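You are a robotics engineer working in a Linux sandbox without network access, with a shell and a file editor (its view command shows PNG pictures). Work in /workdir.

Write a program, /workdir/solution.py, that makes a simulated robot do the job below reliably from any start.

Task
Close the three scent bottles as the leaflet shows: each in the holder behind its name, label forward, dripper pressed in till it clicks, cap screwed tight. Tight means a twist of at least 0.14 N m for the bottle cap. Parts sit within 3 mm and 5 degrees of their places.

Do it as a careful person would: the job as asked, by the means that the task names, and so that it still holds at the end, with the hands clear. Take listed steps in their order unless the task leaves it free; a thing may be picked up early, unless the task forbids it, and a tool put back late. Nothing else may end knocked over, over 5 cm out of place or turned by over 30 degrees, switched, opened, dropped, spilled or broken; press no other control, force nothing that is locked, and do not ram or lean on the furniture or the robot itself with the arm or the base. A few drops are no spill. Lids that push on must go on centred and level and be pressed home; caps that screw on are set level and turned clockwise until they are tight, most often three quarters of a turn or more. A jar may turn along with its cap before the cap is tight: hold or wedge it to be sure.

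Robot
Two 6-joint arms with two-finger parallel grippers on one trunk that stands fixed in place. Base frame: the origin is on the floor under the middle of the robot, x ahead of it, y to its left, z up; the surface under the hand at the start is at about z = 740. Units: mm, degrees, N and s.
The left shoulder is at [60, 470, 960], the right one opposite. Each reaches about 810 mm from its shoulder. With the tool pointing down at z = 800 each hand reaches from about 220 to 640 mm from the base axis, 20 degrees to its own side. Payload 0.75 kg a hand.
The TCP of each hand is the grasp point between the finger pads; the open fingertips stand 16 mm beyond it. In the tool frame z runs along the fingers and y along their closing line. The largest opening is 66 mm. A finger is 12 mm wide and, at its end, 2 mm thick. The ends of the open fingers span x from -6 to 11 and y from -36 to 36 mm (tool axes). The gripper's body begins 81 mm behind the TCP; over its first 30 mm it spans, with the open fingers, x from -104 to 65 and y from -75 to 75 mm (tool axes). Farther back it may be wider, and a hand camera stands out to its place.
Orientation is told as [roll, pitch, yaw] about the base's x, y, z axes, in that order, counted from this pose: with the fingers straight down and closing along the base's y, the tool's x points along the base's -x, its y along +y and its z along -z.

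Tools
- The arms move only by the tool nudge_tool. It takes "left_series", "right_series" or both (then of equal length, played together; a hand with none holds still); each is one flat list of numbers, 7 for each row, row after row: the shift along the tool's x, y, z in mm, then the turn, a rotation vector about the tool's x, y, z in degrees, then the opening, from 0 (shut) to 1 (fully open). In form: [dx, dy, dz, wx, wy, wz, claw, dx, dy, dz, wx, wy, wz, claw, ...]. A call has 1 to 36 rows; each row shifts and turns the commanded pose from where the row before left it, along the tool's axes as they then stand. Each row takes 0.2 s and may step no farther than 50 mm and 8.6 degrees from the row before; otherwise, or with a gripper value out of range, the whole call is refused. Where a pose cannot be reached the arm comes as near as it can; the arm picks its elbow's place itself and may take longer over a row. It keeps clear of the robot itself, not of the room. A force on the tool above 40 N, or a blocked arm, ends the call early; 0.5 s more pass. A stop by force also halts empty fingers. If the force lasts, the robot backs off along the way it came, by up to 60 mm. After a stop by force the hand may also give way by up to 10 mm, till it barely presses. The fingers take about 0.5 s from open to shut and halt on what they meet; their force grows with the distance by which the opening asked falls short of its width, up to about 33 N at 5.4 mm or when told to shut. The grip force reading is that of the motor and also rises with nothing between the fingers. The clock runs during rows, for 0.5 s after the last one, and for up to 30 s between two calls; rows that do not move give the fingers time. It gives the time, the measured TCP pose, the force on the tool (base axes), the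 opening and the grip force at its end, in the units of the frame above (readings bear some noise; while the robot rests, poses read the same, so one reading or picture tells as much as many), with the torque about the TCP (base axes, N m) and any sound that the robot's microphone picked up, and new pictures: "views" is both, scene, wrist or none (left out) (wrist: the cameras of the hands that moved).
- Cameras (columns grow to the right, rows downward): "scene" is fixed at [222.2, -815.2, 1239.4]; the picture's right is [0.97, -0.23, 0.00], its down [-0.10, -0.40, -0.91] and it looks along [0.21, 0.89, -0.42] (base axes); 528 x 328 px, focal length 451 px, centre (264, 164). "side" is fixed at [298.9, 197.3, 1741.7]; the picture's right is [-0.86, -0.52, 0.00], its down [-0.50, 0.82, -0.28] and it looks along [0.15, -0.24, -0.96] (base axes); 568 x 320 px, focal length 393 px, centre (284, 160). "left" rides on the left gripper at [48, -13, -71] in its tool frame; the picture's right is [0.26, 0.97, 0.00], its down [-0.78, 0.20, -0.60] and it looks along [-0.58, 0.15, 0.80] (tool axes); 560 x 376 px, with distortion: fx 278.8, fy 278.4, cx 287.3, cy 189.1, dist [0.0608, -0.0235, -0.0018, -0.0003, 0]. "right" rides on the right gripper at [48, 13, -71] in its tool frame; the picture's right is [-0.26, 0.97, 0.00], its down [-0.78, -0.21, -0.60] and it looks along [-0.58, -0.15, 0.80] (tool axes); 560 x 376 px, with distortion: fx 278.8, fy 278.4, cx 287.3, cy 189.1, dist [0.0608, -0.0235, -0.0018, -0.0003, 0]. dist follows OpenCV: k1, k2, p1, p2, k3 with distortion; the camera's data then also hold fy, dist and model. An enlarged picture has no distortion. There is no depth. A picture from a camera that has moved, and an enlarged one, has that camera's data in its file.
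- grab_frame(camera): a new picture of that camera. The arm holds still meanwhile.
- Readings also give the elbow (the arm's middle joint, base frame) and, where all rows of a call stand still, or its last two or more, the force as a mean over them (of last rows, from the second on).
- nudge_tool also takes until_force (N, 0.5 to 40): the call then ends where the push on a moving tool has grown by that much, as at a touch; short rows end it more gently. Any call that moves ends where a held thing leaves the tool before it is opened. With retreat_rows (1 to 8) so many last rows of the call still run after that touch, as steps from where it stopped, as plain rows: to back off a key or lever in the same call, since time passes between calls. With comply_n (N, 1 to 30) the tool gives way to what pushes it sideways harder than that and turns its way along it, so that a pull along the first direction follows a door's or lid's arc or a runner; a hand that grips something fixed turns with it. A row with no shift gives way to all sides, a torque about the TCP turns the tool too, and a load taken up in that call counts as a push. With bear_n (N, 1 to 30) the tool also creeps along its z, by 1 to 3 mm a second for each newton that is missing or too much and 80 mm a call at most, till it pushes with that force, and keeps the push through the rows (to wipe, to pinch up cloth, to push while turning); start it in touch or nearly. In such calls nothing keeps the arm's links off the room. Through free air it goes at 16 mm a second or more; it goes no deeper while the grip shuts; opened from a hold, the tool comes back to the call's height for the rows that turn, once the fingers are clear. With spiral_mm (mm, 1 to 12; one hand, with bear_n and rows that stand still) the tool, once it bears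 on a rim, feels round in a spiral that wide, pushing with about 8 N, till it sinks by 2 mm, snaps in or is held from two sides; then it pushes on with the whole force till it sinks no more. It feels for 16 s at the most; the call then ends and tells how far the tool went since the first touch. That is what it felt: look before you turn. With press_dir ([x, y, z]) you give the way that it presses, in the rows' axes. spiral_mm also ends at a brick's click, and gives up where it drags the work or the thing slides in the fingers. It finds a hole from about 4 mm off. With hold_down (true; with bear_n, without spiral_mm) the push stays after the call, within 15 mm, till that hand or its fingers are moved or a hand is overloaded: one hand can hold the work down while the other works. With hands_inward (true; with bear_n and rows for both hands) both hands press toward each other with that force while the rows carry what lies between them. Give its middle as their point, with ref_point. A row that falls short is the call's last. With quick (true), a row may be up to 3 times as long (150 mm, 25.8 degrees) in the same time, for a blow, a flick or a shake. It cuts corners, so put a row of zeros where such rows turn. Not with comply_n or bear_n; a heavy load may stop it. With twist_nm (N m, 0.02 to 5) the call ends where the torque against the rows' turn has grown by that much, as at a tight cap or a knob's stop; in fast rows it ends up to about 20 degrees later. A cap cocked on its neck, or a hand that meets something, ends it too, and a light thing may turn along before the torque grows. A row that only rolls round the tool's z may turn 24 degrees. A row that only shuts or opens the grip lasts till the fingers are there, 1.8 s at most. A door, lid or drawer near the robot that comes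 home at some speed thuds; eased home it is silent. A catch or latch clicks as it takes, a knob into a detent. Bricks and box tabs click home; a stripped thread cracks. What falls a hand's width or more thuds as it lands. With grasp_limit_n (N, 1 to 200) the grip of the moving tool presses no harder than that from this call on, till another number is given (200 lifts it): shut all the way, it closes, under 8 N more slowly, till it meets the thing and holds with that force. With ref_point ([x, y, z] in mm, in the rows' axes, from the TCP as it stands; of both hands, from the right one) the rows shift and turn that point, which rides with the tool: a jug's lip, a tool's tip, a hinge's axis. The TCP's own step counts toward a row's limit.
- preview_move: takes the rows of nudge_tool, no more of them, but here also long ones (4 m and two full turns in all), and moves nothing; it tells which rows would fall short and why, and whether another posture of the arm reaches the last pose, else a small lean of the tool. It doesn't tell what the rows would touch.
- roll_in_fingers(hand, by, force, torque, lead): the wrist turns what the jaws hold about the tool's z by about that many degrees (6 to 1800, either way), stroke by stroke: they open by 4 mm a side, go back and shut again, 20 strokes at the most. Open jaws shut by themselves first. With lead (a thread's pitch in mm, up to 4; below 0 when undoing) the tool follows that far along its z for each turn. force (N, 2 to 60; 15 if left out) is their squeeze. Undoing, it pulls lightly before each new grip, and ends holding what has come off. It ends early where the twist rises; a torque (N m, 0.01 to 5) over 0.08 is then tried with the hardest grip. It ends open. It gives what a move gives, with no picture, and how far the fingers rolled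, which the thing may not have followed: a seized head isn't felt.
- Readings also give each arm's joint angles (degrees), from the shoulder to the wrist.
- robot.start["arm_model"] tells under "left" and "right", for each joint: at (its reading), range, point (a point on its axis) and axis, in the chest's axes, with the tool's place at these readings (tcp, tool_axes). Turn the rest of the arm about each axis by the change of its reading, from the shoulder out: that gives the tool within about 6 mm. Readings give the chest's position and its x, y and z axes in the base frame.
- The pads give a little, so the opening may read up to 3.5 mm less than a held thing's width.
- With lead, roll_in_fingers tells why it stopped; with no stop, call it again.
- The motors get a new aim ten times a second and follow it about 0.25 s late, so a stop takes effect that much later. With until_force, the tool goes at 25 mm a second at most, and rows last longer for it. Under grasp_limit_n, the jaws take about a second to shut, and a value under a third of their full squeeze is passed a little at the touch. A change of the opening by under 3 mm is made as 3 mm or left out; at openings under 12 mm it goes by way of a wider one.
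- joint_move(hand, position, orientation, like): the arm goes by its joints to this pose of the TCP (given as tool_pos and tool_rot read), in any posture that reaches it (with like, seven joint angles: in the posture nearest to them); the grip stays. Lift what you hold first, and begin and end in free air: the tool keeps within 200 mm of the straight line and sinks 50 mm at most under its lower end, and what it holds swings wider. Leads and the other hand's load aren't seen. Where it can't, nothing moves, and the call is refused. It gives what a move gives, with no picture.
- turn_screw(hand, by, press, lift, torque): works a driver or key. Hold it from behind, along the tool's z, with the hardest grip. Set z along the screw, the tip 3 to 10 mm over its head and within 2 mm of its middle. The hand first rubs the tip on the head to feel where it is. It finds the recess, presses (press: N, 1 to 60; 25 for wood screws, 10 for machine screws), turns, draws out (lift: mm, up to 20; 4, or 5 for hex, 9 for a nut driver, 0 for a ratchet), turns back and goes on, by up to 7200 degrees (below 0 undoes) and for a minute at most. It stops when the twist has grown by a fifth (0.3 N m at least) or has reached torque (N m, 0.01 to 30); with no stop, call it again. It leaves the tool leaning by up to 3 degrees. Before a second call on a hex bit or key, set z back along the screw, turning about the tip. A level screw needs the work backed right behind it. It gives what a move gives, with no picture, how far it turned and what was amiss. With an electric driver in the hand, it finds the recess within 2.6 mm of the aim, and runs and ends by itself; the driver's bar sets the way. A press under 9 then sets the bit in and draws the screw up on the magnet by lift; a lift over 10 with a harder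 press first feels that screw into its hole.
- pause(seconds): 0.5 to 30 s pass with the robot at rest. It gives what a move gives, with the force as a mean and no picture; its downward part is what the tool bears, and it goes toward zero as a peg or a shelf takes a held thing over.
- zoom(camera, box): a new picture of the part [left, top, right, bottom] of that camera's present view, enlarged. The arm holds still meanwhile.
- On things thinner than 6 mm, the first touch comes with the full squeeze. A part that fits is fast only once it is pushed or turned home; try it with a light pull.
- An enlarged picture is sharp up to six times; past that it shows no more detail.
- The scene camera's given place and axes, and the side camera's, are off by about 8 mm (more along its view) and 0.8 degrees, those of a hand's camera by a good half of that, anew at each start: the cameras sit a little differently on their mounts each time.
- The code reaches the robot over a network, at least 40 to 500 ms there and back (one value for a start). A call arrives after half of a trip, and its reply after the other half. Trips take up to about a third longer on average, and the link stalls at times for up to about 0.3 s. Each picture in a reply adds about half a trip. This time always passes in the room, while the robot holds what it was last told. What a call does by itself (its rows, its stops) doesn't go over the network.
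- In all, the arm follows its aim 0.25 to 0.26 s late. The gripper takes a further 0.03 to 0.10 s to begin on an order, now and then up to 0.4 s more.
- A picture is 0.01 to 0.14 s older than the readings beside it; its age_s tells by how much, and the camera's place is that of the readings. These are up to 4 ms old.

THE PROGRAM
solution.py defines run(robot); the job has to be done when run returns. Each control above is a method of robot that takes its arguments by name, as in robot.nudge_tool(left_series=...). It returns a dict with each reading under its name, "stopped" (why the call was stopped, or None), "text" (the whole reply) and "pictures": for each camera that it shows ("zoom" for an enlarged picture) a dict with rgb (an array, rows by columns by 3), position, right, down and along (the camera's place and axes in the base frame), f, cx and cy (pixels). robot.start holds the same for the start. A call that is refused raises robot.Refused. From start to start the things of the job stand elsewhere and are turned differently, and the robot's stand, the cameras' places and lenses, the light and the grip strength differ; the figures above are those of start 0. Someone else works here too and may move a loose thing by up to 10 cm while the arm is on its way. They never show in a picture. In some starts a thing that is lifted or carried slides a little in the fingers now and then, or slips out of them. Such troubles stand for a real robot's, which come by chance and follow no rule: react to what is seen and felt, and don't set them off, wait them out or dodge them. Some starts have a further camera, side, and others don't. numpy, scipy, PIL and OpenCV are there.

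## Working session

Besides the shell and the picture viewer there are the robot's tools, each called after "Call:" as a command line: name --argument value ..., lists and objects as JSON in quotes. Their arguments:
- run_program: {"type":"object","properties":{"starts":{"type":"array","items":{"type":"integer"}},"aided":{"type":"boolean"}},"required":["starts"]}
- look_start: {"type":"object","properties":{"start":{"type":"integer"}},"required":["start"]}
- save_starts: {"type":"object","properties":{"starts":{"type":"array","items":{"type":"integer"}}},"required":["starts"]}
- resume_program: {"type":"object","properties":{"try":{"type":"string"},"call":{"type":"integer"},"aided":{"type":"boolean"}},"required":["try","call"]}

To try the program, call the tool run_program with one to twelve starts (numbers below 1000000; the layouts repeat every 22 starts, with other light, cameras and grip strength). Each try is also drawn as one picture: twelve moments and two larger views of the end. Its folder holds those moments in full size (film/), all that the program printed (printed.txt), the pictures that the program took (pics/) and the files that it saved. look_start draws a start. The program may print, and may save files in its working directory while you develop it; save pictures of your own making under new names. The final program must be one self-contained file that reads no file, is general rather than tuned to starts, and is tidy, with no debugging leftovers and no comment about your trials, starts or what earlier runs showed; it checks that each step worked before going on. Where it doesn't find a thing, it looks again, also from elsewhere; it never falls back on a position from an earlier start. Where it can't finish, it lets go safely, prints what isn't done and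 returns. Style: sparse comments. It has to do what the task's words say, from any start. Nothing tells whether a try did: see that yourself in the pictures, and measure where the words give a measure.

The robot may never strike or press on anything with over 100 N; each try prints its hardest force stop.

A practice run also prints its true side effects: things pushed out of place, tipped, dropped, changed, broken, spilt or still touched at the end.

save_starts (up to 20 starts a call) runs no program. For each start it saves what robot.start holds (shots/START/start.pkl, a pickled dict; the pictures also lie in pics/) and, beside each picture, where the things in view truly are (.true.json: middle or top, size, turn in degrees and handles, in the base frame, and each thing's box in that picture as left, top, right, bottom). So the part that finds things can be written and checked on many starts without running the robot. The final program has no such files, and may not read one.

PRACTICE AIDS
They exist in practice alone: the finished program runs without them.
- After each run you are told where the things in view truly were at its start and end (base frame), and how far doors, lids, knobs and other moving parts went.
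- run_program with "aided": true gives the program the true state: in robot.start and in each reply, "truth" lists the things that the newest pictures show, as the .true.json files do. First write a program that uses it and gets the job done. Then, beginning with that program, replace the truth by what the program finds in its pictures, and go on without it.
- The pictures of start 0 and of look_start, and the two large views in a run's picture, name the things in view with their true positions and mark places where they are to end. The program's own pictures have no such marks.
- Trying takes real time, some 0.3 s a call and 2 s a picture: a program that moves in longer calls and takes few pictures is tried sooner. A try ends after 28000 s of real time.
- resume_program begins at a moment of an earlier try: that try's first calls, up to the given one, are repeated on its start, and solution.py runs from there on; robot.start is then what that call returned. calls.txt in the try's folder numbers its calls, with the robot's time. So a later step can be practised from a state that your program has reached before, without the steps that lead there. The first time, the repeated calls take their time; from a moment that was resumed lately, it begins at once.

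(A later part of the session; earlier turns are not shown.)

View /tmp/m.png

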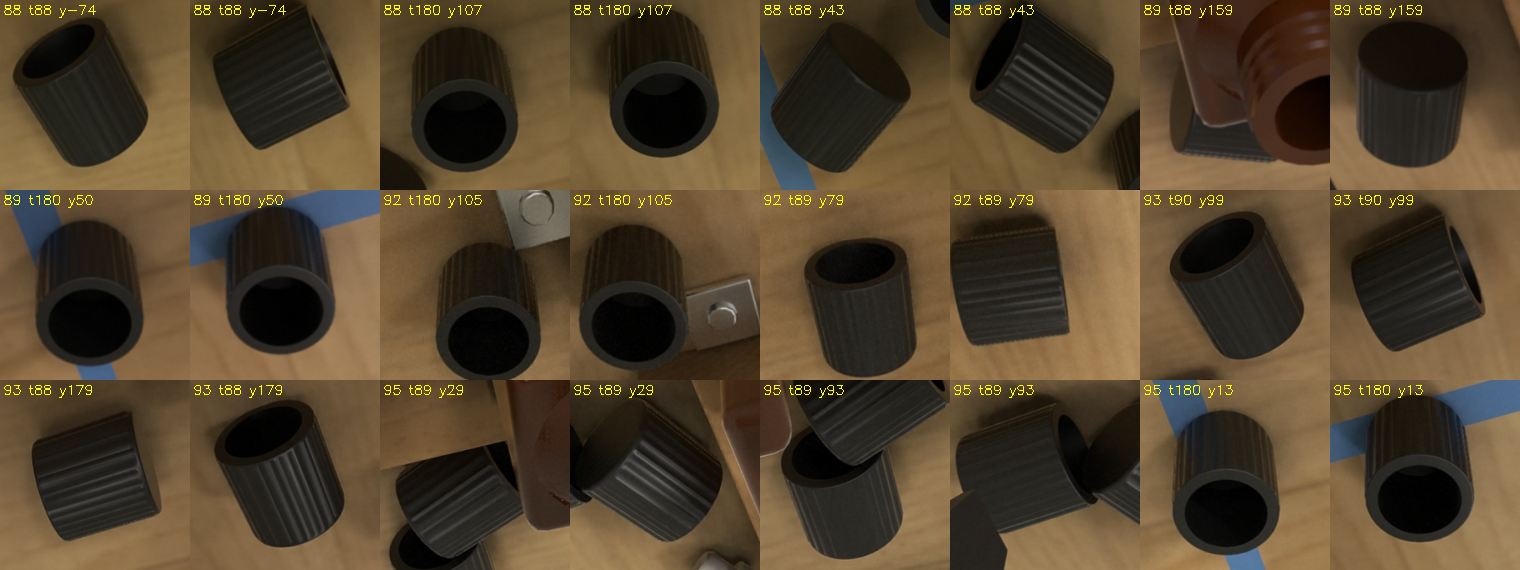

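```bash
cd /workdir && ls && wc -l src/*.py && cat src/a_base.py src/b_shapes.py
```

```text
bak
dev
pics
runs
shots
solution.py
src
start0
  100 src/a_base.py
  146 src/b_shapes.py
  217 src/c_view.py
  328 src/d_arm.py
  122 src/e_calib.py
  167 src/e_find.py
  130 src/f_cell.py
  154 src/g_plan.py
  347 src/h_work.py
 1711 total
"""Seat three scent bottles in their holder, press in the drippers and screw on the caps."""
import itertools
import re
from collections import namedtuple

import cv2
import numpy as np
from scipy import ndimage
from scipy.optimize import least_squares
from scipy.spatial import ConvexHull
from scipy.spatial.transform import Rotation

TABLE = 740.0
UP = np.array([0.0, 0.0, 1.0])
TOOL_DOWN = np.diag([-1.0, 1.0, -1.0])
SCENTS = ("spearmint", "eucalyptus", "rosemary")


class Trouble(Exception):
    """A step did not work out."""


# ---------------------------------------------------------------- geometry

def vec(*values):
    return np.array(values, float)


def norm(v):
    return np.linalg.norm(v, axis=-1)


def unit(v):
    return v / np.maximum(norm(v), 1e-9)[..., None]


def wrap(angle, period=360.0):
    return (angle + period / 2) % period - period / 2


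def turn(degrees):
    return Rotation.from_rotvec(degrees, degrees=True).as_matrix()


def turn_of(matrix):
    return Rotation.from_matrix(matrix).as_rotvec(degrees=True)


def ramp(x, zero, one):
    return np.clip((x - zero) / (one - zero), 0, 1)


def eased(n):
    return 0.5 - 0.5 * np.cos(np.linspace(0, np.pi, n + 1)[1:])


def heading_of(v):
    return np.degrees(np.arctan2(v[..., 1], v[..., 0]))


def tool_axes(heading, tilt):
    """Fingers leaning by tilt from straight down towards heading, their closing line level."""
    heading, tilt = np.broadcast_arrays(heading, tilt)
    angles = np.stack([-tilt, heading], -1).reshape(-1, 2)
    return (Rotation.from_euler("yz", angles, degrees=True).as_matrix() @ TOOL_DOWN).reshape(heading.shape + (3, 3))


class Pose:
    def __init__(self, R=np.eye(3), p=(0, 0, 0)):
        self.R, self.p = np.array(R, float), np.array(p, float)

    def __matmul__(self, other):
        return Pose(self.R @ other.R, self.R @ other.p + self.p)

    def __call__(self, points):
        return points @ self.R.T + self.p

    def inv(self):
        return Pose(self.R.T, -self.p @ self.R)

    def shifted(self, shift):
        return Pose(self.R, self.p + shift)

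    def turned(self, degrees, pivot):
        Q = turn(degrees)
        return Pose(Q @ self.R, Q @ (self.p - pivot) + pivot)

    @property
    def yaw(self):
        return float(heading_of(self.R[:, 0]))

    @property
    def lean(self):
        return float(np.degrees(np.arccos(np.clip(self.R[2, 2], -1, 1))))


def standing(x, y, z=TABLE, yaw=0.0):
    return Pose(turn(UP * yaw), (x, y, z))


# ---------------------------------------------------------------- shapes

DARK, AMBER, PALE = vec(-0.7, -0.7, 0), vec(-0.2, -0.9, -0.4), vec(-0.3, 0.1, 1.0)
TAG_COLOURS = (vec(-1, 1, 0), vec(-1, 0, 1), vec(1, -1.2, 0))


def ring(radius, z, n=40):
    a = np.arange(n) * 2 * np.pi / n
    return np.c_[radius * np.cos(a), radius * np.sin(a), np.full(n, z)]


def lathe(*profile):
    return np.vstack([ring(radius, z) for radius, z in profile])


def box(x, y, z):
    return np.array(list(itertools.product(x, y, z)), float)


def rounded_box(half, height, r):
    ball = unit(np.array([v for v in itertools.product((0, 0.5, 1), repeat=3) if max(v) == 1]))
    corner = ball * r + vec(half - r, half - r, height / 2 - r)
    return np.vstack([corner * s for s in box((-1, 1), (-1, 1), (-1, 1))]) + UP * height / 2


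def rectangle_mark(centre, u, v, colour, step=4.0):
    """Edge samples of a flat patch with half sides u and v, seen from the side of u x v."""
    points, outward = [], []
    for a, b in ((u, v), (-u, v), (v, u), (-v, u)):
        along = np.linspace(2.5 - norm(b), norm(b) - 2.5, int(2 * norm(b) / step))
        points += [centre + a + s * unit(b) for s in along]
        outward += [unit(a)] * len(along)
    return np.array(points), np.array(outward), unit(np.cross(u, v)), colour


def circle_mark(radius, z, colour):
    return ring(radius, z, 28), ring(1, 0, 28), UP, colour


class Shape:
    """Convex parts that make the outline, and flat marks on the surface."""

    def __init__(self, parts, colour=None, marks=()):
        self.parts, self.colour, self.marks = parts, colour, list(marks)
        self.points = np.vstack(parts)
        self.planes = [np.unique(ConvexHull(part).equations.round(3), axis=0) for part in parts]
        self.middle = (self.points.min(0) + self.points.max(0)) / 2
        self.height = self.points[:, 2].max()


HOLDER_HEIGHT, POCKET_PITCH, POCKET_HALF, TAG_AHEAD = 30.0, 72.0, 20.8, 37.0
POCKET_FLOOR, BOTTLE_HEIGHT, DRIPPER_HOME, CAP_LOOSE, CAP_TIGHT, THREAD_PITCH = 8.5, 96.0, 84.0, 88.8, 81.3, 4.0


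def holder_shape(order):
    marks = []
    for slot, scent in enumerate(order):
        y = (1 - slot) * POCKET_PITCH
        marks.append(rectangle_mark(vec(-TAG_AHEAD, y, HOLDER_HEIGHT + 0.3), vec(11.05, 0, 0), vec(0, 33, 0),
                                    TAG_COLOURS[scent]))
        marks.append(rectangle_mark(vec(0, y, HOLDER_HEIGHT), vec(POCKET_HALF, 0, 0), vec(0, POCKET_HALF, 0), DARK))
    return Shape([box((-52, 34), (-108, 108), (0, HOLDER_HEIGHT))], marks=marks)


def bottle_shape(scent=None):
    """The label is on the -x face."""
    marks = [circle_mark(7.5, BOTTLE_HEIGHT, DARK)]
    if scent is not None:
        marks.append(rectangle_mark(vec(-20.1, 0, 47.7), vec(0, 0, 20), vec(0, 16, 0), LABEL_COLOURS[scent]))
    parts = [rounded_box(20, 74, 4), lathe((18, 74), (10.7, 80)),
             lathe((10.7, 80), (11.2, 84), (11.2, 94), (10.7, BOTTLE_HEIGHT))]
    return Shape(parts, AMBER, marks)


LABEL_COLOURS = (vec(-0.5, 1, 0), vec(-0.5, 0, 1), vec(1, 0, 0))
CAP = Shape([lathe((15.2, 0), (15.2, 28.7), (14.1, 29.8))], DARK)
DRIPPER = Shape([lathe((6.2, 0), (7.2, 1.5), (7.2, 12)), lathe((10.4, 12), (10.4, 18)), lathe((4.1, 18), (2.8, 24))], PALE)
FINGER_EDGES = np.array([[[8.5, 1.7, 16], [14.9, 14.3, -14]], [[8.5, 0, 16], [-1.5, 0, 16]],
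                         [[-1.5, 0, 16], [-11.2, 2.5, -14]]])
FINGER = np.array([[8.5, 0, 16], [-1.5, 0, 16], [8.5, 1.7, 16], [-1.5, 1.7, 16], [14.9, 14.3, -14], [-11.2, 14.3, -14],
                   [22.5, 3.5, -50], [-23, 5.5, -50], [22.5, 26, -50], [-23, 26, -50]])
FINGER_ROOT = box(np.linspace(-25, 25, 6), (4, 26), (-50, -58, -66, -74, -81))


def finger_parts(opening):
    return [(part + vec(0, opening / 2, 0)) * vec(1, side, 1) for side in (-1, 1) for part in (FINGER, FINGER_ROOT)]


def block(x, y, z, step=14.0):
    """Points on the surface of a box."""
    points = box(*[np.linspace(a, b, int(abs(b - a) / step) + 2) for a, b in (x, y, z)])
    return points[((points == points.min(0)) | (points == points.max(0))).any(1)]


HAND_BODY = np.vstack([block((-18, 18), (-76, 76), (-104, -80)), block((24, 66), (-26, 26), (-100, -70)),
                       block((-105, -30), (-28, 28), (-126, -92), 20), block((-36, 36), (-36, 36), (-235, -125), 30)])


def hand_points(opening):
    edges = [(0, 4), (2, 4), (1, 5), (3, 5), (4, 8), (5, 9), (0, 6), (1, 7), (0, 1), (8, 9)]
    points = np.vstack([np.linspace(FINGER[a], FINGER[b], 5) for a, b in edges] + [FINGER_ROOT[::3]])
    return np.vstack([(points + vec(0, opening / 2, 0)) * vec(1, side, 1) for side in (-1, 1)] + [HAND_BODY])


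class Body:
    """A shape at a pose; slack is the doubt in its turn (degrees) and place (mm), about its pivot and along axes."""

    def __init__(self, shape, pose, slack=(0,) * 6, pivot=None, axes=np.eye(3)):
        self.shape, self.pose, self.slack, self.axes = shape, pose, np.array(slack, float), axes
        self.pivot = shape.middle if pivot is None else pivot
        self.match, self.seen = 0.0, 0

    def solids(self):
        return [self.pose(part) for part in self.shape.parts]

    @property
    def centre(self):
        return self.pose(self.shape.middle)

    def loosen(self, slack, pivot=None, axes=np.eye(3)):
        self.slack, self.axes = np.array(slack, float), axes
        self.pivot = self.shape.middle if pivot is None else pivot

    def covers(self, point, margin):
        local = self.pose.inv()(vec(point[0], point[1], self.centre[2]))
        return bool((np.abs(local - self.shape.middle) < np.ptp(self.shape.points, axis=0) / 2 + margin).all())

    def surroundings(self, margin):
        return self.pose(box(*zip(self.shape.points.min(0) - margin, self.shape.points.max(0) + margin)))


SHAPES = {"bottle": bottle_shape(), "dripper": DRIPPER, "cap": CAP}


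class Part(Body):
    """A bottle, dripper or cap; slot is the pocket it has gone to, home that it is fast there."""

    def __init__(self, kind, pose):
        super().__init__(SHAPES[kind], pose)
        self.kind, self.slot, self.home, self.pushes = kind, None, False, 0
        self.scent, self.faces, self.doubtful = None, np.zeros((4, 4)), False

    @property
    def upright(self):
        return self.pose.lean < 12
```

```bash
cd /workdir && cat src/c_view.py src/d_arm.py
```

```text
# ---------------------------------------------------------------- pictures and model fitting

def camera_pose(picture):
    axes = np.array([picture["right"], picture["down"], picture["along"]]).T
    return Pose(Rotation.from_matrix(axes).as_matrix(), picture["position"])


def sample(image, uv, border=0.0):
    flat = np.ascontiguousarray(uv, np.float32).reshape(-1, 2)
    size = len(flat)
    grid = np.pad(flat, ((0, -size % 512 + 512), (0, 0))).reshape(-1, 512, 2)
    out = cv2.remap(image, grid, None, cv2.INTER_LINEAR, borderValue=(border,) * 3)
    return out.reshape(-1, *image.shape[2:])[:size].reshape(uv.shape[:-1] + image.shape[2:])


def depth_inside(polygon, points):
    """How far the points lie inside a convex polygon; negative outside."""
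    side = unit(np.roll(polygon, -1, 0) - polygon)
    inward = np.c_[-side[:, 1], side[:, 0]]
    return (points @ inward.T - (polygon * inward).sum(1)).min(1)


class View:
    """A picture with its camera's pose; screens are solids, such as fingers, that spoil edges."""

    def __init__(self, picture, pose=None, slack=(0,) * 6, screens=()):
        self.rgb = np.asarray(picture["rgb"])
        self.image = cv2.GaussianBlur(self.rgb.astype(np.float32), (0, 0), 0.7)
        self.focal = vec(picture["f"], picture.get("fy") or picture["f"])
        self.centre = vec(picture["cx"], picture["cy"])
        self.size = vec(self.rgb.shape[1], self.rgb.shape[0])
        dist = picture.get("dist")
        self.dist = None if dist is None else np.array(dist, float)
        self.pose = pose or camera_pose(picture)
        self.slack, self.screens = np.array(slack, float), list(screens)

    def flat(self, points):
        local = (points - self.pose.p) @ self.pose.R
        return local[..., :2] / np.maximum(local[..., 2:], 1e-3)

    def depth(self, points):
        return (points - self.pose.p) @ self.pose.R[:, 2]

    def pixel(self, xy):
        xy = np.clip(xy, -30, 30)
        if self.dist is not None:
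            k1, k2, p1, p2 = self.dist[:4]
            x, y = np.clip(xy[..., 0], -2, 2), np.clip(xy[..., 1], -2, 2)
            r2 = np.minimum(x * x + y * y, 2.2)
            xy = xy * (1 + k1 * r2 + k2 * r2 * r2)[..., None] + np.stack(
                [2 * p1 * x * y + p2 * (r2 + 2 * x * x), p1 * (r2 + 2 * y * y) + 2 * p2 * x * y], -1)
        return xy * self.focal + self.centre

    def project(self, points):
        return self.pixel(self.flat(points))

    def within(self, uv, margin=2.0):
        return ((uv >= margin) & (uv <= self.size - 1 - margin)).all(-1)

    def hull(self, points):
        """The outline of a convex solid, and the points that make it."""
        points = points[self.depth(points) > 3]
        if len(points) < 4:
            return None, None
        xy = self.flat(points)
        index = cv2.convexHull((xy * 1000).astype(np.float32), returnPoints=False)[:, 0]
        index = index[norm(xy[index] - xy[np.roll(index, 1)]) > 1e-6]
        return (xy[index], points[index]) if len(index) > 2 else (None, None)

    def covers(self, bodies):
        """All that may hide an edge: outline, the planes that face the camera, and owner."""
        found = [(self.hull(solid)[0], np.zeros((0, 4)), None) for solid in self.screens]
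        for body in bodies:
            for solid, planes in zip(body.solids(), body.shape.planes):
                normals = planes[:, :3] @ body.pose.R.T
                planes = np.c_[normals, planes[:, 3] - normals @ body.pose.p]
                found.append((self.hull(solid)[0], planes[planes @ np.r_[self.pose.p, 1] > 0], body))
        return [cover for cover in found if cover[0] is not None]

    def mask(self, solids, grow=2):
        out = np.zeros(self.rgb.shape[:2], np.uint8)
        for solid in solids:
            polygon, _ = self.hull(solid)
            if polygon is not None:
                dense = polygon[:, None] + np.linspace(0, 1, 8)[:-1, None] * (np.roll(polygon, -1, 0) - polygon)[:, None]
                cv2.fillPoly(out, [np.round(self.pixel(dense.reshape(-1, 2))).astype(np.int32)], 1)
        return cv2.dilate(out, np.ones((2 * grow + 1,) * 2, np.uint8)) > 0


def outline_samples(view, body, covers, spacing=5.0):
    """Visible edge samples of a body: points, outward directions in the picture, colour weights."""
    hulls = [view.hull(solid) for solid in body.solids()]
    if any(polygon is None for polygon, _ in hulls):
        return None
    margin = 1.5 / view.focal[0]
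    points, outward, colours = [np.zeros((0, 3))], [np.zeros((0, 2))], [np.zeros((0, 3))]
    for k, (polygon, corners) in enumerate(hulls if body.shape.colour is not None else ()):
        side = np.roll(polygon, -1, 0) - polygon
        ends = np.cumsum(norm(side)) * view.focal[0]
        at = np.linspace(0, ends[-1], int(np.clip(ends[-1] / spacing, 12, 140)), endpoint=False)
        i = np.searchsorted(ends, at, side="right")
        share = 1 - (ends[i] - at) / (norm(side)[i] * view.focal[0])
        found = corners[i] + share[:, None] * (np.roll(corners, -1, 0)[i] - corners[i])
        keep = np.ones(len(found), bool)
        for other, _ in hulls[:k] + hulls[k + 1:]:
            keep &= depth_inside(other, view.flat(found)) < -margin
        points.append(found[keep])
        outward.append(unit(side[i][keep])[:, ::-1] * vec(1, -1))
        colours.append(np.tile(body.shape.colour, (keep.sum(), 1)))
    for where, out, facing, colour in body.shape.marks:
        where, out, facing = body.pose(where), out @ body.pose.R.T, body.pose.R @ facing
        if unit(view.pose.p - where.mean(0)) @ facing > 0.22:
            xy = view.flat(where)
            across = unit(view.flat(where + 0.2 * np.cross(out, facing)) - xy)[:, ::-1] * vec(1, -1)
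            points.append(where)
            outward.append(across * np.sign(((view.flat(where + 0.2 * out) - xy) * across).sum(1))[:, None])
            colours.append(np.tile(colour, (len(where), 1)))
    points, outward, colours = np.vstack(points), np.vstack(outward), np.vstack(colours)
    xy = view.flat(points)
    keep = view.within(view.pixel(xy), 4)
    for polygon, planes, owner in covers:
        if owner is not body and keep.any():
            keep &= (depth_inside(polygon, xy) < -2.5 * margin) | (points @ planes[:, :3].T + planes[:, 3] > 0).any(1)
    return (points[keep], outward[keep], colours[keep]) if keep.sum() > 3 else None


def find_edges(view, uv, outward, colours, reach):
    """Offsets along the normals to the best colour step, and how clear each step is."""
    steps = np.arange(-np.ceil(reach) - 1.5, np.ceil(reach) + 1.6, 0.5)
    tangent = outward[:, ::-1] * vec(1, -1)
    grid = (uv[:, None, None] + steps[:, None, None] * outward[:, None, None]
            + vec(-1.2, 0, 1.2)[:, None] * tangent[:, None, None])
    profile = sample(view.image, np.clip(grid, 0, view.size - 1)).mean(2)
    change = (profile[:, :-3] - profile[:, 3:]) / (profile.mean((1, 2)) + 25)[:, None, None]
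    score = np.maximum((change * colours[:, None]).sum(2), 0.35 * norm(change))
    at = (steps[:-3] + steps[3:]) / 2
    peak = np.zeros(score.shape, bool)
    peak[:, 1:-1] = (score[:, 1:-1] >= score[:, :-2]) & (score[:, 1:-1] > score[:, 2:])
    worth = np.where(peak, np.sqrt(score) * np.exp(-0.4 * (at / reach) ** 2), 0)
    rows, i = np.arange(len(uv)), np.clip(worth.argmax(1), 1, len(at) - 2)
    before, best, after = score[rows, i - 1], score[rows, i], score[rows, i + 1]
    offset = at[i] + 0.25 * np.clip((before - after) / np.minimum(before - 2 * best + after, -1e-6), -1, 1)
    return offset, np.where(peak[rows, i], np.clip((best - 0.02) / 0.06, 0, 1), 0)


def edge_rows(view, points, outward):
    """Change of the edge offsets for a shift of the points, in pixels for each mm."""
    uv = view.project(points)
    return np.stack([((view.project(points + 0.1 * axis) - uv) * outward).sum(1) * 10 for axis in np.eye(3)], 1)


def adjust(views, bodies, reaches=(4, 2.5, 1.5, 1, 1), blockers=()):
    """Move bodies and cameras, each within its slack, till the models lie on the pictures' edges."""
    items = list(bodies) + list(views)
    anchor = bodies[0].pose(bodies[0].pivot)
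    slack = np.concatenate([item.slack for item in items])
    axes = [body.axes for body in bodies] + [np.eye(3)] * len(views)
    free = slack > 0
    moved = np.zeros(len(slack))
    for reach in reaches:
        pivots = [body.pose(body.pivot) for body in bodies] + [anchor] * len(views)
        rows, offsets, weights, scales, owners = [], [], [], [], []
        for v, view in enumerate(views, len(bodies)):
            covers = view.covers([*bodies, *blockers])
            for b, body in enumerate(bodies):
                found = outline_samples(view, body, covers)
                if found is None:
                    continue
                points, outward, colours = found
                zoom = view.focal[0] / np.median(view.depth(points))
                offset, clear = find_edges(view, view.project(points), outward, colours, np.clip(reach * zoom, 2, 30))
                shift = edge_rows(view, points, outward)
                row = np.zeros((len(points), len(slack)))
                for k, sign in ((b, 1), (v, -1)):
                    swing = np.radians(np.cross(points - pivots[k], shift))
                    row[:, 6 * k:6 * k + 6] = sign * np.c_[swing @ axes[k], shift @ axes[k]]
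                rows.append(row[:, free])
                offsets.append(offset)
                weights.append(clear)
                scales.append(np.full(len(points), 0.35 + 0.1 * zoom))
                owners.append(np.full(len(points), b))
        for body in bodies:
            body.match, body.seen = 0.0, 0
        if not rows:
            return
        A, r, clear, scale, owner = (np.concatenate(x) for x in (rows, offsets, weights, scales, owners))
        step = np.zeros(len(slack))
        rest = r
        for soft in max(reach, 1) * vec(2, 1.5, 1, 0.8, 0.7, 0.6) if free.any() else ():
            w = 0.25 * clear / scale ** 2 / (1 + (rest / (scale * soft * 1.5)) ** 2) ** 1.5
            prior = slack[free] ** -2
            step[free] = np.linalg.solve((A.T * w) @ A + np.diag(prior), (A.T * w) @ r - prior * moved[free])
            rest = r - A @ step[free]
        moved += step
        for k, item in enumerate(items):
            twist, shift = step[6 * k:6 * k + 6].reshape(2, 3) @ axes[k].T
            item.pose = item.pose.turned(twist, pivots[k]).shifted(shift)
        good = (np.abs(rest) < 2 * scale) * clear
        for b, body in enumerate(bodies):
            body.seen = int((owner == b).sum())
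            body.match = float(good[owner == b].mean()) if body.seen else 0.0




def best_fit(views, body, starts, reaches, blockers=(), enough=0.88):
    """Fit a body from where it is thought to be and, unless that matches well, from other starting poses too."""
    expected, fits = body.pose, []
    for k, start in enumerate([expected, *starts]):
        body.pose = start
        adjust(views, [body], reaches[2:] if k == 0 else reaches, blockers)
        change = norm(body.pose(body.pivot) - expected(body.pivot)) + norm(turn_of(body.pose.R @ expected.R.T))
        fits.append((body.match - 0.08 * ramp(change, 1, 8), body.pose, body.match, body.seen))
        if k == 0 and body.match > enough:
            break
    _, body.pose, body.match, body.seen = max(fits, key=lambda fit: fit[0])

# ---------------------------------------------------------------- arms

JOINTS = [0, 1, 3, 4, 5, 6]
STIFFNESS = np.radians(vec(43, 265, 227, 10, 37, 10))
WRIST_TO_TCP, UPPER_ARM, UPPER_ARM_BEND, FOREARM, MAX_OPENING = 200.0, 305.8, 11.23, 300.0, 66.0
TRAVEL_HEIGHT, TOUCH_FORCE = 905.0, 8.5
MOST_LAG = vec(0.6, 3.2, 1.2, 0.9, 0.9, 0.9)
ERROR_SLACK = np.r_[[2.5] * 6, 0.1, 0.15, 0.3, 0.7, 0.7, 0.3, [5.0] * 3, [0.6] * 3, [8.0] * 3, [0.8] * 3]


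class Arm:
    """One arm. Poses are true ones; error holds what calibration found between them and the readings."""

    def __init__(self, robot, side):
        self.robot, self.side, self.sign = robot, side, 1 if side == "left" else -1
        start = robot.start
        model = start["arm_model"][side]
        chest = Pose(np.array(start["chest axes"]).T, start["chest position"])
        self.zero = np.array(model["at"])[JOINTS]
        self.pivots = chest(np.array(model["point"])[JOINTS])
        self.axes = unit(np.array(model["axis"])[JOINTS] @ chest.R.T)
        self.crosses = np.array([np.cross(np.eye(3), axis) for axis in self.axes])
        self.home = chest @ Pose(Rotation.from_matrix(np.array(model["tool_axes"]).T).as_matrix(), model["tcp"])
        self.first_picture = start["pictures"][side]
        self.mount = self.home.inv() @ camera_pose(self.first_picture)
        self.set_error(np.zeros(len(ERROR_SLACK)))
        self.lag = {1: vec(0.2, 0.6, 0.45, 0.25, 0.3, 0.35), -1: -vec(0.2, 1.7, 0.45, 0.25, 0.3, 0.35)}
        self.q, self.held, self.grasp, self.clicked = self.zero.copy(), None, None, False
        self.read(start)
        self.command, self.aim = self.q.copy(), self.chain(self.q)[0]
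        self.claw, self.lost_aim = min(self.opening / MAX_OPENING, 1.0), False

    # kinematics

    def set_error(self, error):
        self.error = error
        self.base = Pose().turned(error[9:12], self.pivots[1]).shifted(error[12:15])
        self.camera = Pose(turn(error[15:18]) @ self.mount.R, self.mount.p + error[18:21])
        self.shoulder = self.base(self.pivots[1])

    def chain(self, q):
        """The tool's pose as the readings have it, with each joint's pivot and axis."""
        angle = np.radians(q - self.zero)[:, None, None]
        turns = np.eye(3) + np.sin(angle) * self.crosses + (1 - np.cos(angle)) * (self.crosses @ self.crosses)
        R, p = np.eye(3), np.zeros(3)
        pivots, axes = np.empty((6, 3)), np.empty((6, 3))
        for j in range(6):
            pivots[j], axes[j] = R @ self.pivots[j] + p, R @ self.axes[j]
            R = R @ turns[j]
            p = pivots[j] - R @ self.pivots[j]
        return Pose(R @ self.home.R, R @ self.home.p + p), pivots, axes

    def jacobian(self, q):
        tool, pivots, axes = self.chain(q)
        return np.vstack([np.cross(axes, tool.p - pivots).T, axes.T])

    def weight_torques(self, q):
        tool, pivots, axes = self.chain(q)
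        centres = np.array([(pivots[1] + 2 * pivots[2]) / 3, (pivots[2] + pivots[4]) / 2, (pivots[4] + tool.p) / 2])
        return vec(*[np.cross((centres[k:] - pivots[j]).sum(0), -0.008 * UP) @ axes[j]
                     for k, j in enumerate((1, 2, 4))])

    def forward(self, q, torques=None):
        true = q + self.error[:6]
        true[[1, 2, 4]] += self.error[6:9] * (self.weight_torques(q) if torques is None else torques)
        return self.base @ self.chain(true)[0] @ Pose(p=self.error[21:24])

    def solve(self, pose, q, forward=None):
        q = np.array(q, float)
        for _ in range(25):
            now = (forward or self.forward)(q)
            miss = np.r_[(pose.p - now.p) / 200, np.radians(turn_of(pose.R @ now.R.T))]
            if np.abs(miss).max() < 3e-5:
                return q
            J = self.jacobian(q) / vec(200, 200, 200, 1, 1, 1)[:, None]
            step = np.degrees(np.linalg.solve(J.T @ J + 1e-5 * np.eye(6), J.T @ miss))
            q += step * min(1, 15 / np.abs(step).max())
        raise Trouble(f"the {self.side} arm cannot reach {pose.p.round()}")

    def posture(self, p, R):
        """Joint angles, elbow up and wrist bent down, for tool poses; also the wrist's distance from the shoulder."""
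        wrist = p - WRIST_TO_TCP * R[..., 2] - self.shoulder
        span = norm(wrist)
        reach = np.clip(span, 50, UPPER_ARM + FOREARM - 1)
        azimuth, drop = heading_of(wrist), np.degrees(np.arccos(wrist[..., 2] / span))
        upper = drop - np.degrees(np.arccos((reach ** 2 + UPPER_ARM ** 2 - FOREARM ** 2) / (2 * reach * UPPER_ARM)))
        fore = drop + np.degrees(np.arccos((reach ** 2 + FOREARM ** 2 - UPPER_ARM ** 2) / (2 * reach * FOREARM)))
        W = np.swapaxes(tool_axes(azimuth, 180 - fore), -1, -2) @ R
        roll, spin = heading_of(W[..., 2]), np.degrees(np.arctan2(W[..., 2, 1], -W[..., 2, 0]))
        pitch = np.degrees(np.arccos(np.clip(W[..., 2, 2], -1, 1)))
        shoulder = upper - UPPER_ARM_BEND
        q = np.stack([-self.sign * azimuth, shoulder, fore - shoulder, -self.sign * roll, pitch, -self.sign * spin], -1)
        return q - self.error[:6], span

    def strain(self, p, R):
        """How awkward tool poses are for the arm: 0 at ease, infinite out of its range."""
        q, span = self.posture(p, R)
        limits = ((span, 535, 597), (span, 300, 230), (q[..., 1], 62, 69.5), (np.abs(q[..., 3]), 50, 100),
                  (q[..., 4], 40, 7), (q[..., 4], 100, 122), (np.abs(q[..., 5]), 90, 168))
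        shares = np.array([ramp(value, easy, limit) for value, easy, limit in limits])
        return np.where(shares.max(0) < 1, (2 * shares ** 2 + 4 * shares ** 6).sum(0), np.inf)

    # readings and rows

    def read(self, reply):
        self.reply = reply
        angles = reply[self.side + "_tool_rot"]
        told = Pose(Rotation.from_euler("xyz", angles, degrees=True).as_matrix() @ TOOL_DOWN, reply[self.side + "_tool_pos"])
        q = np.array(reply[self.side + "_joint angles"])[JOINTS]
        J = self.jacobian(q) / vec(1, 1, 1, 0.004, 0.004, 0.004)[:, None]
        now = self.chain(q)[0]
        miss = np.r_[told.p - now.p, np.radians(turn_of(told.R @ now.R.T)) / 0.004]
        self.q = q + np.degrees(np.linalg.solve(J.T @ J + 4e3 * np.eye(6), J.T @ miss))
        self.opening, self.grip = reply[self.side + "_opening"], reply[self.side + "_finger_force"]
        self.force = np.array(reply[self.side + "_wrist_force"], float)
        for sound in re.findall("snap|click|pop", str(reply.get("heard"))):
            self.clicked = sound != "pop"
        self.torque = np.array(reply[self.side + "_wrist_torque"], float)

    @property
    def pose(self):
        return self.forward(self.q)

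    @property
    def attitude(self):
        """Heading and tilt of the tool."""
        R = self.pose.R
        heading = float(heading_of(np.cross(R[:, 1], UP)))
        return heading, float(np.degrees(np.arctan2(R[:, 2] @ turn(UP * heading)[:, 0], -R[2, 2])))

    def send(self, commands, still=0, **options):
        """Play joint commands as rows, one or more for each. Returns why the call stopped, or None."""
        if self.lost_aim:
            self.regain_aim()
        rows, aims = [], []
        aim = self.aim
        for command in commands:
            target = self.chain(command)[0]
            shift, twist = target.p - aim.p, turn_of(aim.R.T @ target.R)
            n = int(max(norm(shift) / 45, norm(twist) / 8)) + 1
            for _ in range(n):
                rows.append([*(aim.R.T @ shift / n), *(twist / n), self.claw])
                aim = Pose(aim.R @ turn(twist / n), aim.p + shift / n)
                aims.append((aim, command))
        rows += [[0] * 6 + [self.claw]] * still
        aims += [(aim, commands[-1] if len(commands) else self.command)] * still
        for i in range(0, len(rows), 36):
            series = [float(x) for row in rows[i:i + 36] for x in row]
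            self.read(self.robot.nudge_tool(**{self.side + "_series": series}, **options))
            self.aim, self.command = aims[min(i + 36, len(rows)) - 1]
            if self.reply["stopped"] or "out of reach" in self.reply["text"]:
                self.command, self.aim, self.lost_aim = self.q.copy(), self.chain(self.q)[0], True
                return self.reply["stopped"] or ("out of reach" if i + 36 < len(rows) else None)
        return None

    def regain_aim(self):
        """Make the commanded pose a known one again: the one that the arm is in."""
        aim = self.chain(self.q)[0]
        angles = Rotation.from_matrix(aim.R @ TOOL_DOWN).as_euler("xyz", degrees=True)
        try:
            reply = self.robot.joint_move(hand=self.side, position=aim.p.tolist(), orientation=angles.tolist(),
                                          like=list(self.reply[self.side + "_joint angles"]))
        except self.robot.Refused:
            note("joint_move refused")
            return
        self.command, self.aim, self.lost_aim = self.q.copy(), aim, False
        self.read(reply)

    def edge(self, way):
        return np.where(way > 0, self.lag[1], self.lag[-1])

    def give(self, q, force=(0, 0, 0), torque=(0, 0, 0)):
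        """The joint offsets that make the tool exert this force and torque."""
        return self.jacobian(q).T @ np.r_[np.array(force) / 1000, torque] / STIFFNESS

    def follow(self, poses, force=(0, 0, 0), learn=True, **options):
        """Go through the poses, a row each, leading every joint by its friction lag."""
        path = [self.q]
        for pose in poses:
            path.append(self.solve(pose, path[-1]))
        lead = np.clip(self.command - self.q, self.lag[-1], self.lag[1])
        commands = []
        for before, q in zip(path, path[1:]):
            lead = lead + (self.edge(q - before) - lead) * np.clip(np.abs(q - before) / 0.06, 0, 1)
            commands.append(q + lead + self.give(q, force))
        stopped = self.send(commands, **options)
        if learn and not self.lost_aim and len(path) > 3:
            way = np.sign(path[-1] - path[-2])
            self.learn(way, (way * (path[-1] - path[-4]) > 0.3) & (way * (path[-1] - path[0]) > 1), 0.4)
        return stopped

    def learn(self, way, moved, rate):
        for j in np.flatnonzero(moved):
            lag = self.lag[int(way[j])]
            lag[j] += rate * (way[j] * np.clip(way[j] * (self.command[j] - self.q[j]), -0.3, MOST_LAG[j]) - lag[j])

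    def miss(self, target, point=(0, 0, 0)):
        now, point = self.pose, np.array(point, float)
        return target(point) - now(point), turn_of(target.R @ now.R.T)

    def correct(self, target, point=(0, 0, 0), gain=(0.8, 0.8, 0.6)):
        """One step of feedback towards a pose close by."""
        now = self.pose
        shift, twist = self.miss(target, point)
        twist = 0.5 * twist * np.clip(1 - 0.4 / (norm(twist) + 1e-6), 0, 1)
        step = self.solve(now.turned(twist, now(np.array(point, float))).shifted(shift * gain), self.q) - self.q
        command = self.command + step
        if abs(step[0]) > 0.012:
            way = int(np.sign(step[0]))
            command[0] = way * max(way * command[0], way * (self.q[0] + step[0] + 0.8 * self.lag[way][0]))
        if abs(step[1]) > 0.09:
            way = int(np.sign(step[1]))
            command[1] += way * np.clip(way * (self.q[1] + self.lag[way][1] - command[1]) - 0.3, 0, 0.5)
        self.check(self.send([command]))

    def settle(self, target, point=(0, 0, 0), level=0.4, height=1.5, degrees=1.0, tries=14):
        for attempt in range(tries):
            shift, twist = self.miss(target, point)
            allowed = 1 + attempt / tries
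            if norm(shift[:2]) < level * allowed and abs(shift[2]) < height * allowed and norm(twist) < degrees * allowed:
                note("settled", attempt, shift, twist)
                return True
            if self.force[2] > 14:
                raise Trouble(f"the {self.side} hand has met something")
            self.correct(target, point)
        note("unsettled", shift, twist)
        return False

    def check(self, stopped):
        if stopped:
            raise Trouble(f"the {self.side} arm was stopped: {stopped}")

    def line(self, target, speed=30.0, start=None):
        """Poses on the straight way to a target, easing in and out."""
        start = start or self.pose
        shift, twist = target.p - start.p, turn_of(target.R @ start.R.T)
        n = int(1.5 * max(norm(shift) / speed, 4 * norm(twist) / speed)) + 2
        return [Pose(turn(twist * s) @ start.R, start.p + shift * s) for s in eased(n)]

    def move(self, target, speed=30.0):
        self.check(self.follow(self.line(target, speed)))

    def lower(self, target, point, entry=0.0, until=-6.0, tolerance=0.35):
        """Creep down the vertical through a pose till the tool bears on something, or is until above the pose.

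        It waits just above the entry till it is in line. Returns how far above the pose it ends."""
        before, waits = np.inf, 0
        for _ in range(90):
            shift = self.miss(target, point)[0]
            gap = -shift[2]
            trace(shift, self.force[2])
            if gap < until + 0.7 or (before - gap < 0.35 and self.force[2] > TOUCH_FORCE):
                break
            step = 3.0 if gap < entry - 3 else np.clip(gap - max(entry + 2, until), 1.3, 3)
            if -0.2 < gap - entry < 3 and norm(shift[:2]) > tolerance * (1 + waits / 8):
                step, waits = 0.5 * (gap - entry - 2), waits + 1
            before = gap
            self.correct(target.shifted(UP * (gap - step)), point, (0.8, 0.8, 1))
        note("lower", traced())
        return gap

    def bear(self, force):
        """Stay in place with the motors pushing down by this much."""
        return self.send([self.q + self.give(self.q, -UP * force)])

    def route(self, start, target, speed=35.0):
        """Poses from start to target: the tip goes straight and the wrist's joints turn evenly."""
        (q0, _), (q1, _) = self.posture(start.p, start.R), self.posture(target.p, target.R)
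        q0, q1 = self.solve(start, q0), self.solve(target, q1)
        n = int(1.5 * max(norm(target.p - start.p), 4 * np.abs(q1 - q0).max()) / speed) + 2
        poses = []
        for s in eased(n)[:-1]:
            q, p = q0 + s * (q1 - q0), start.p + s * (target.p - start.p)
            for _ in range(4):
                R = self.forward(q).R
                pose = self.pulled_in(Pose(R, p), 595)
                q[:3] = self.posture(pose.p, R)[0][:3]
            poses.append(pose)
        return poses + [target]

    def raised(self, pose, height):
        return self.pulled_in(pose.shifted(UP * max(height - pose.p[2], 0)), 598)

    def travel(self, target):
        """Take the empty hand up, over everything and down to a pose."""
        if self.pose.p[2] < TRAVEL_HEIGHT - 12:
            self.move(self.raised(self.pose, TRAVEL_HEIGHT), 15)
            self.regain_aim()
        over = self.raised(target, TRAVEL_HEIGHT)
        down = self.line(target, 20, over) if target.p[2] < TRAVEL_HEIGHT else []
        self.check(self.follow(self.route(self.pose, over, 40) + down))

    def pulled_in(self, pose, span):
        """The pose, drawn level towards the shoulder as far as needed to bring the wrist within a span."""
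        wrist = pose.p - WRIST_TO_TCP * pose.R[:, 2] - self.shoulder
        excess = norm(wrist[:2]) - np.sqrt(max(span ** 2 - wrist[2] ** 2, 1))
        return pose.shifted(-max(excess, 0) * unit(wrist * vec(1, 1, 0)))

    def set_opening(self, millimetres, **options):
        claw = float(np.clip(millimetres / MAX_OPENING, 0, 1))
        if abs(claw - self.claw) > 0.01 or abs(self.opening - millimetres) > 3:
            self.claw = claw
            self.send([], still=2, **options)

    # pictures

    def finger_solids(self):
        pose = self.pose
        return [pose(part) for part in finger_parts(self.opening)]

    def snap(self, region=None):
        """A picture of the hand's camera; enlarged to the given points, if any."""
        self.read(self.robot.pause(seconds=0.5))
        pose = self.pose @ self.camera
        if region is None:
            picture = self.robot.grab_frame(camera=self.side)["pictures"][self.side]
        else:
            whole = View(self.first_picture, pose)
            uv = np.clip(whole.project(region), 0, whole.size)
            half = np.maximum((uv.max(0) - uv.min(0)) / 2, whole.size / 10)
            centre = np.clip((uv.max(0) + uv.min(0)) / 2, half, whole.size - half)
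            frame = [int(round(x)) for x in (*(centre - half), *(centre + half))]
            picture = self.robot.zoom(camera=self.side, box=frame)["pictures"]["zoom"]
        view = View(picture, pose, screens=self.finger_solids())
        view.arm, view.q, view.opening = self, self.q, self.opening
        return view
```

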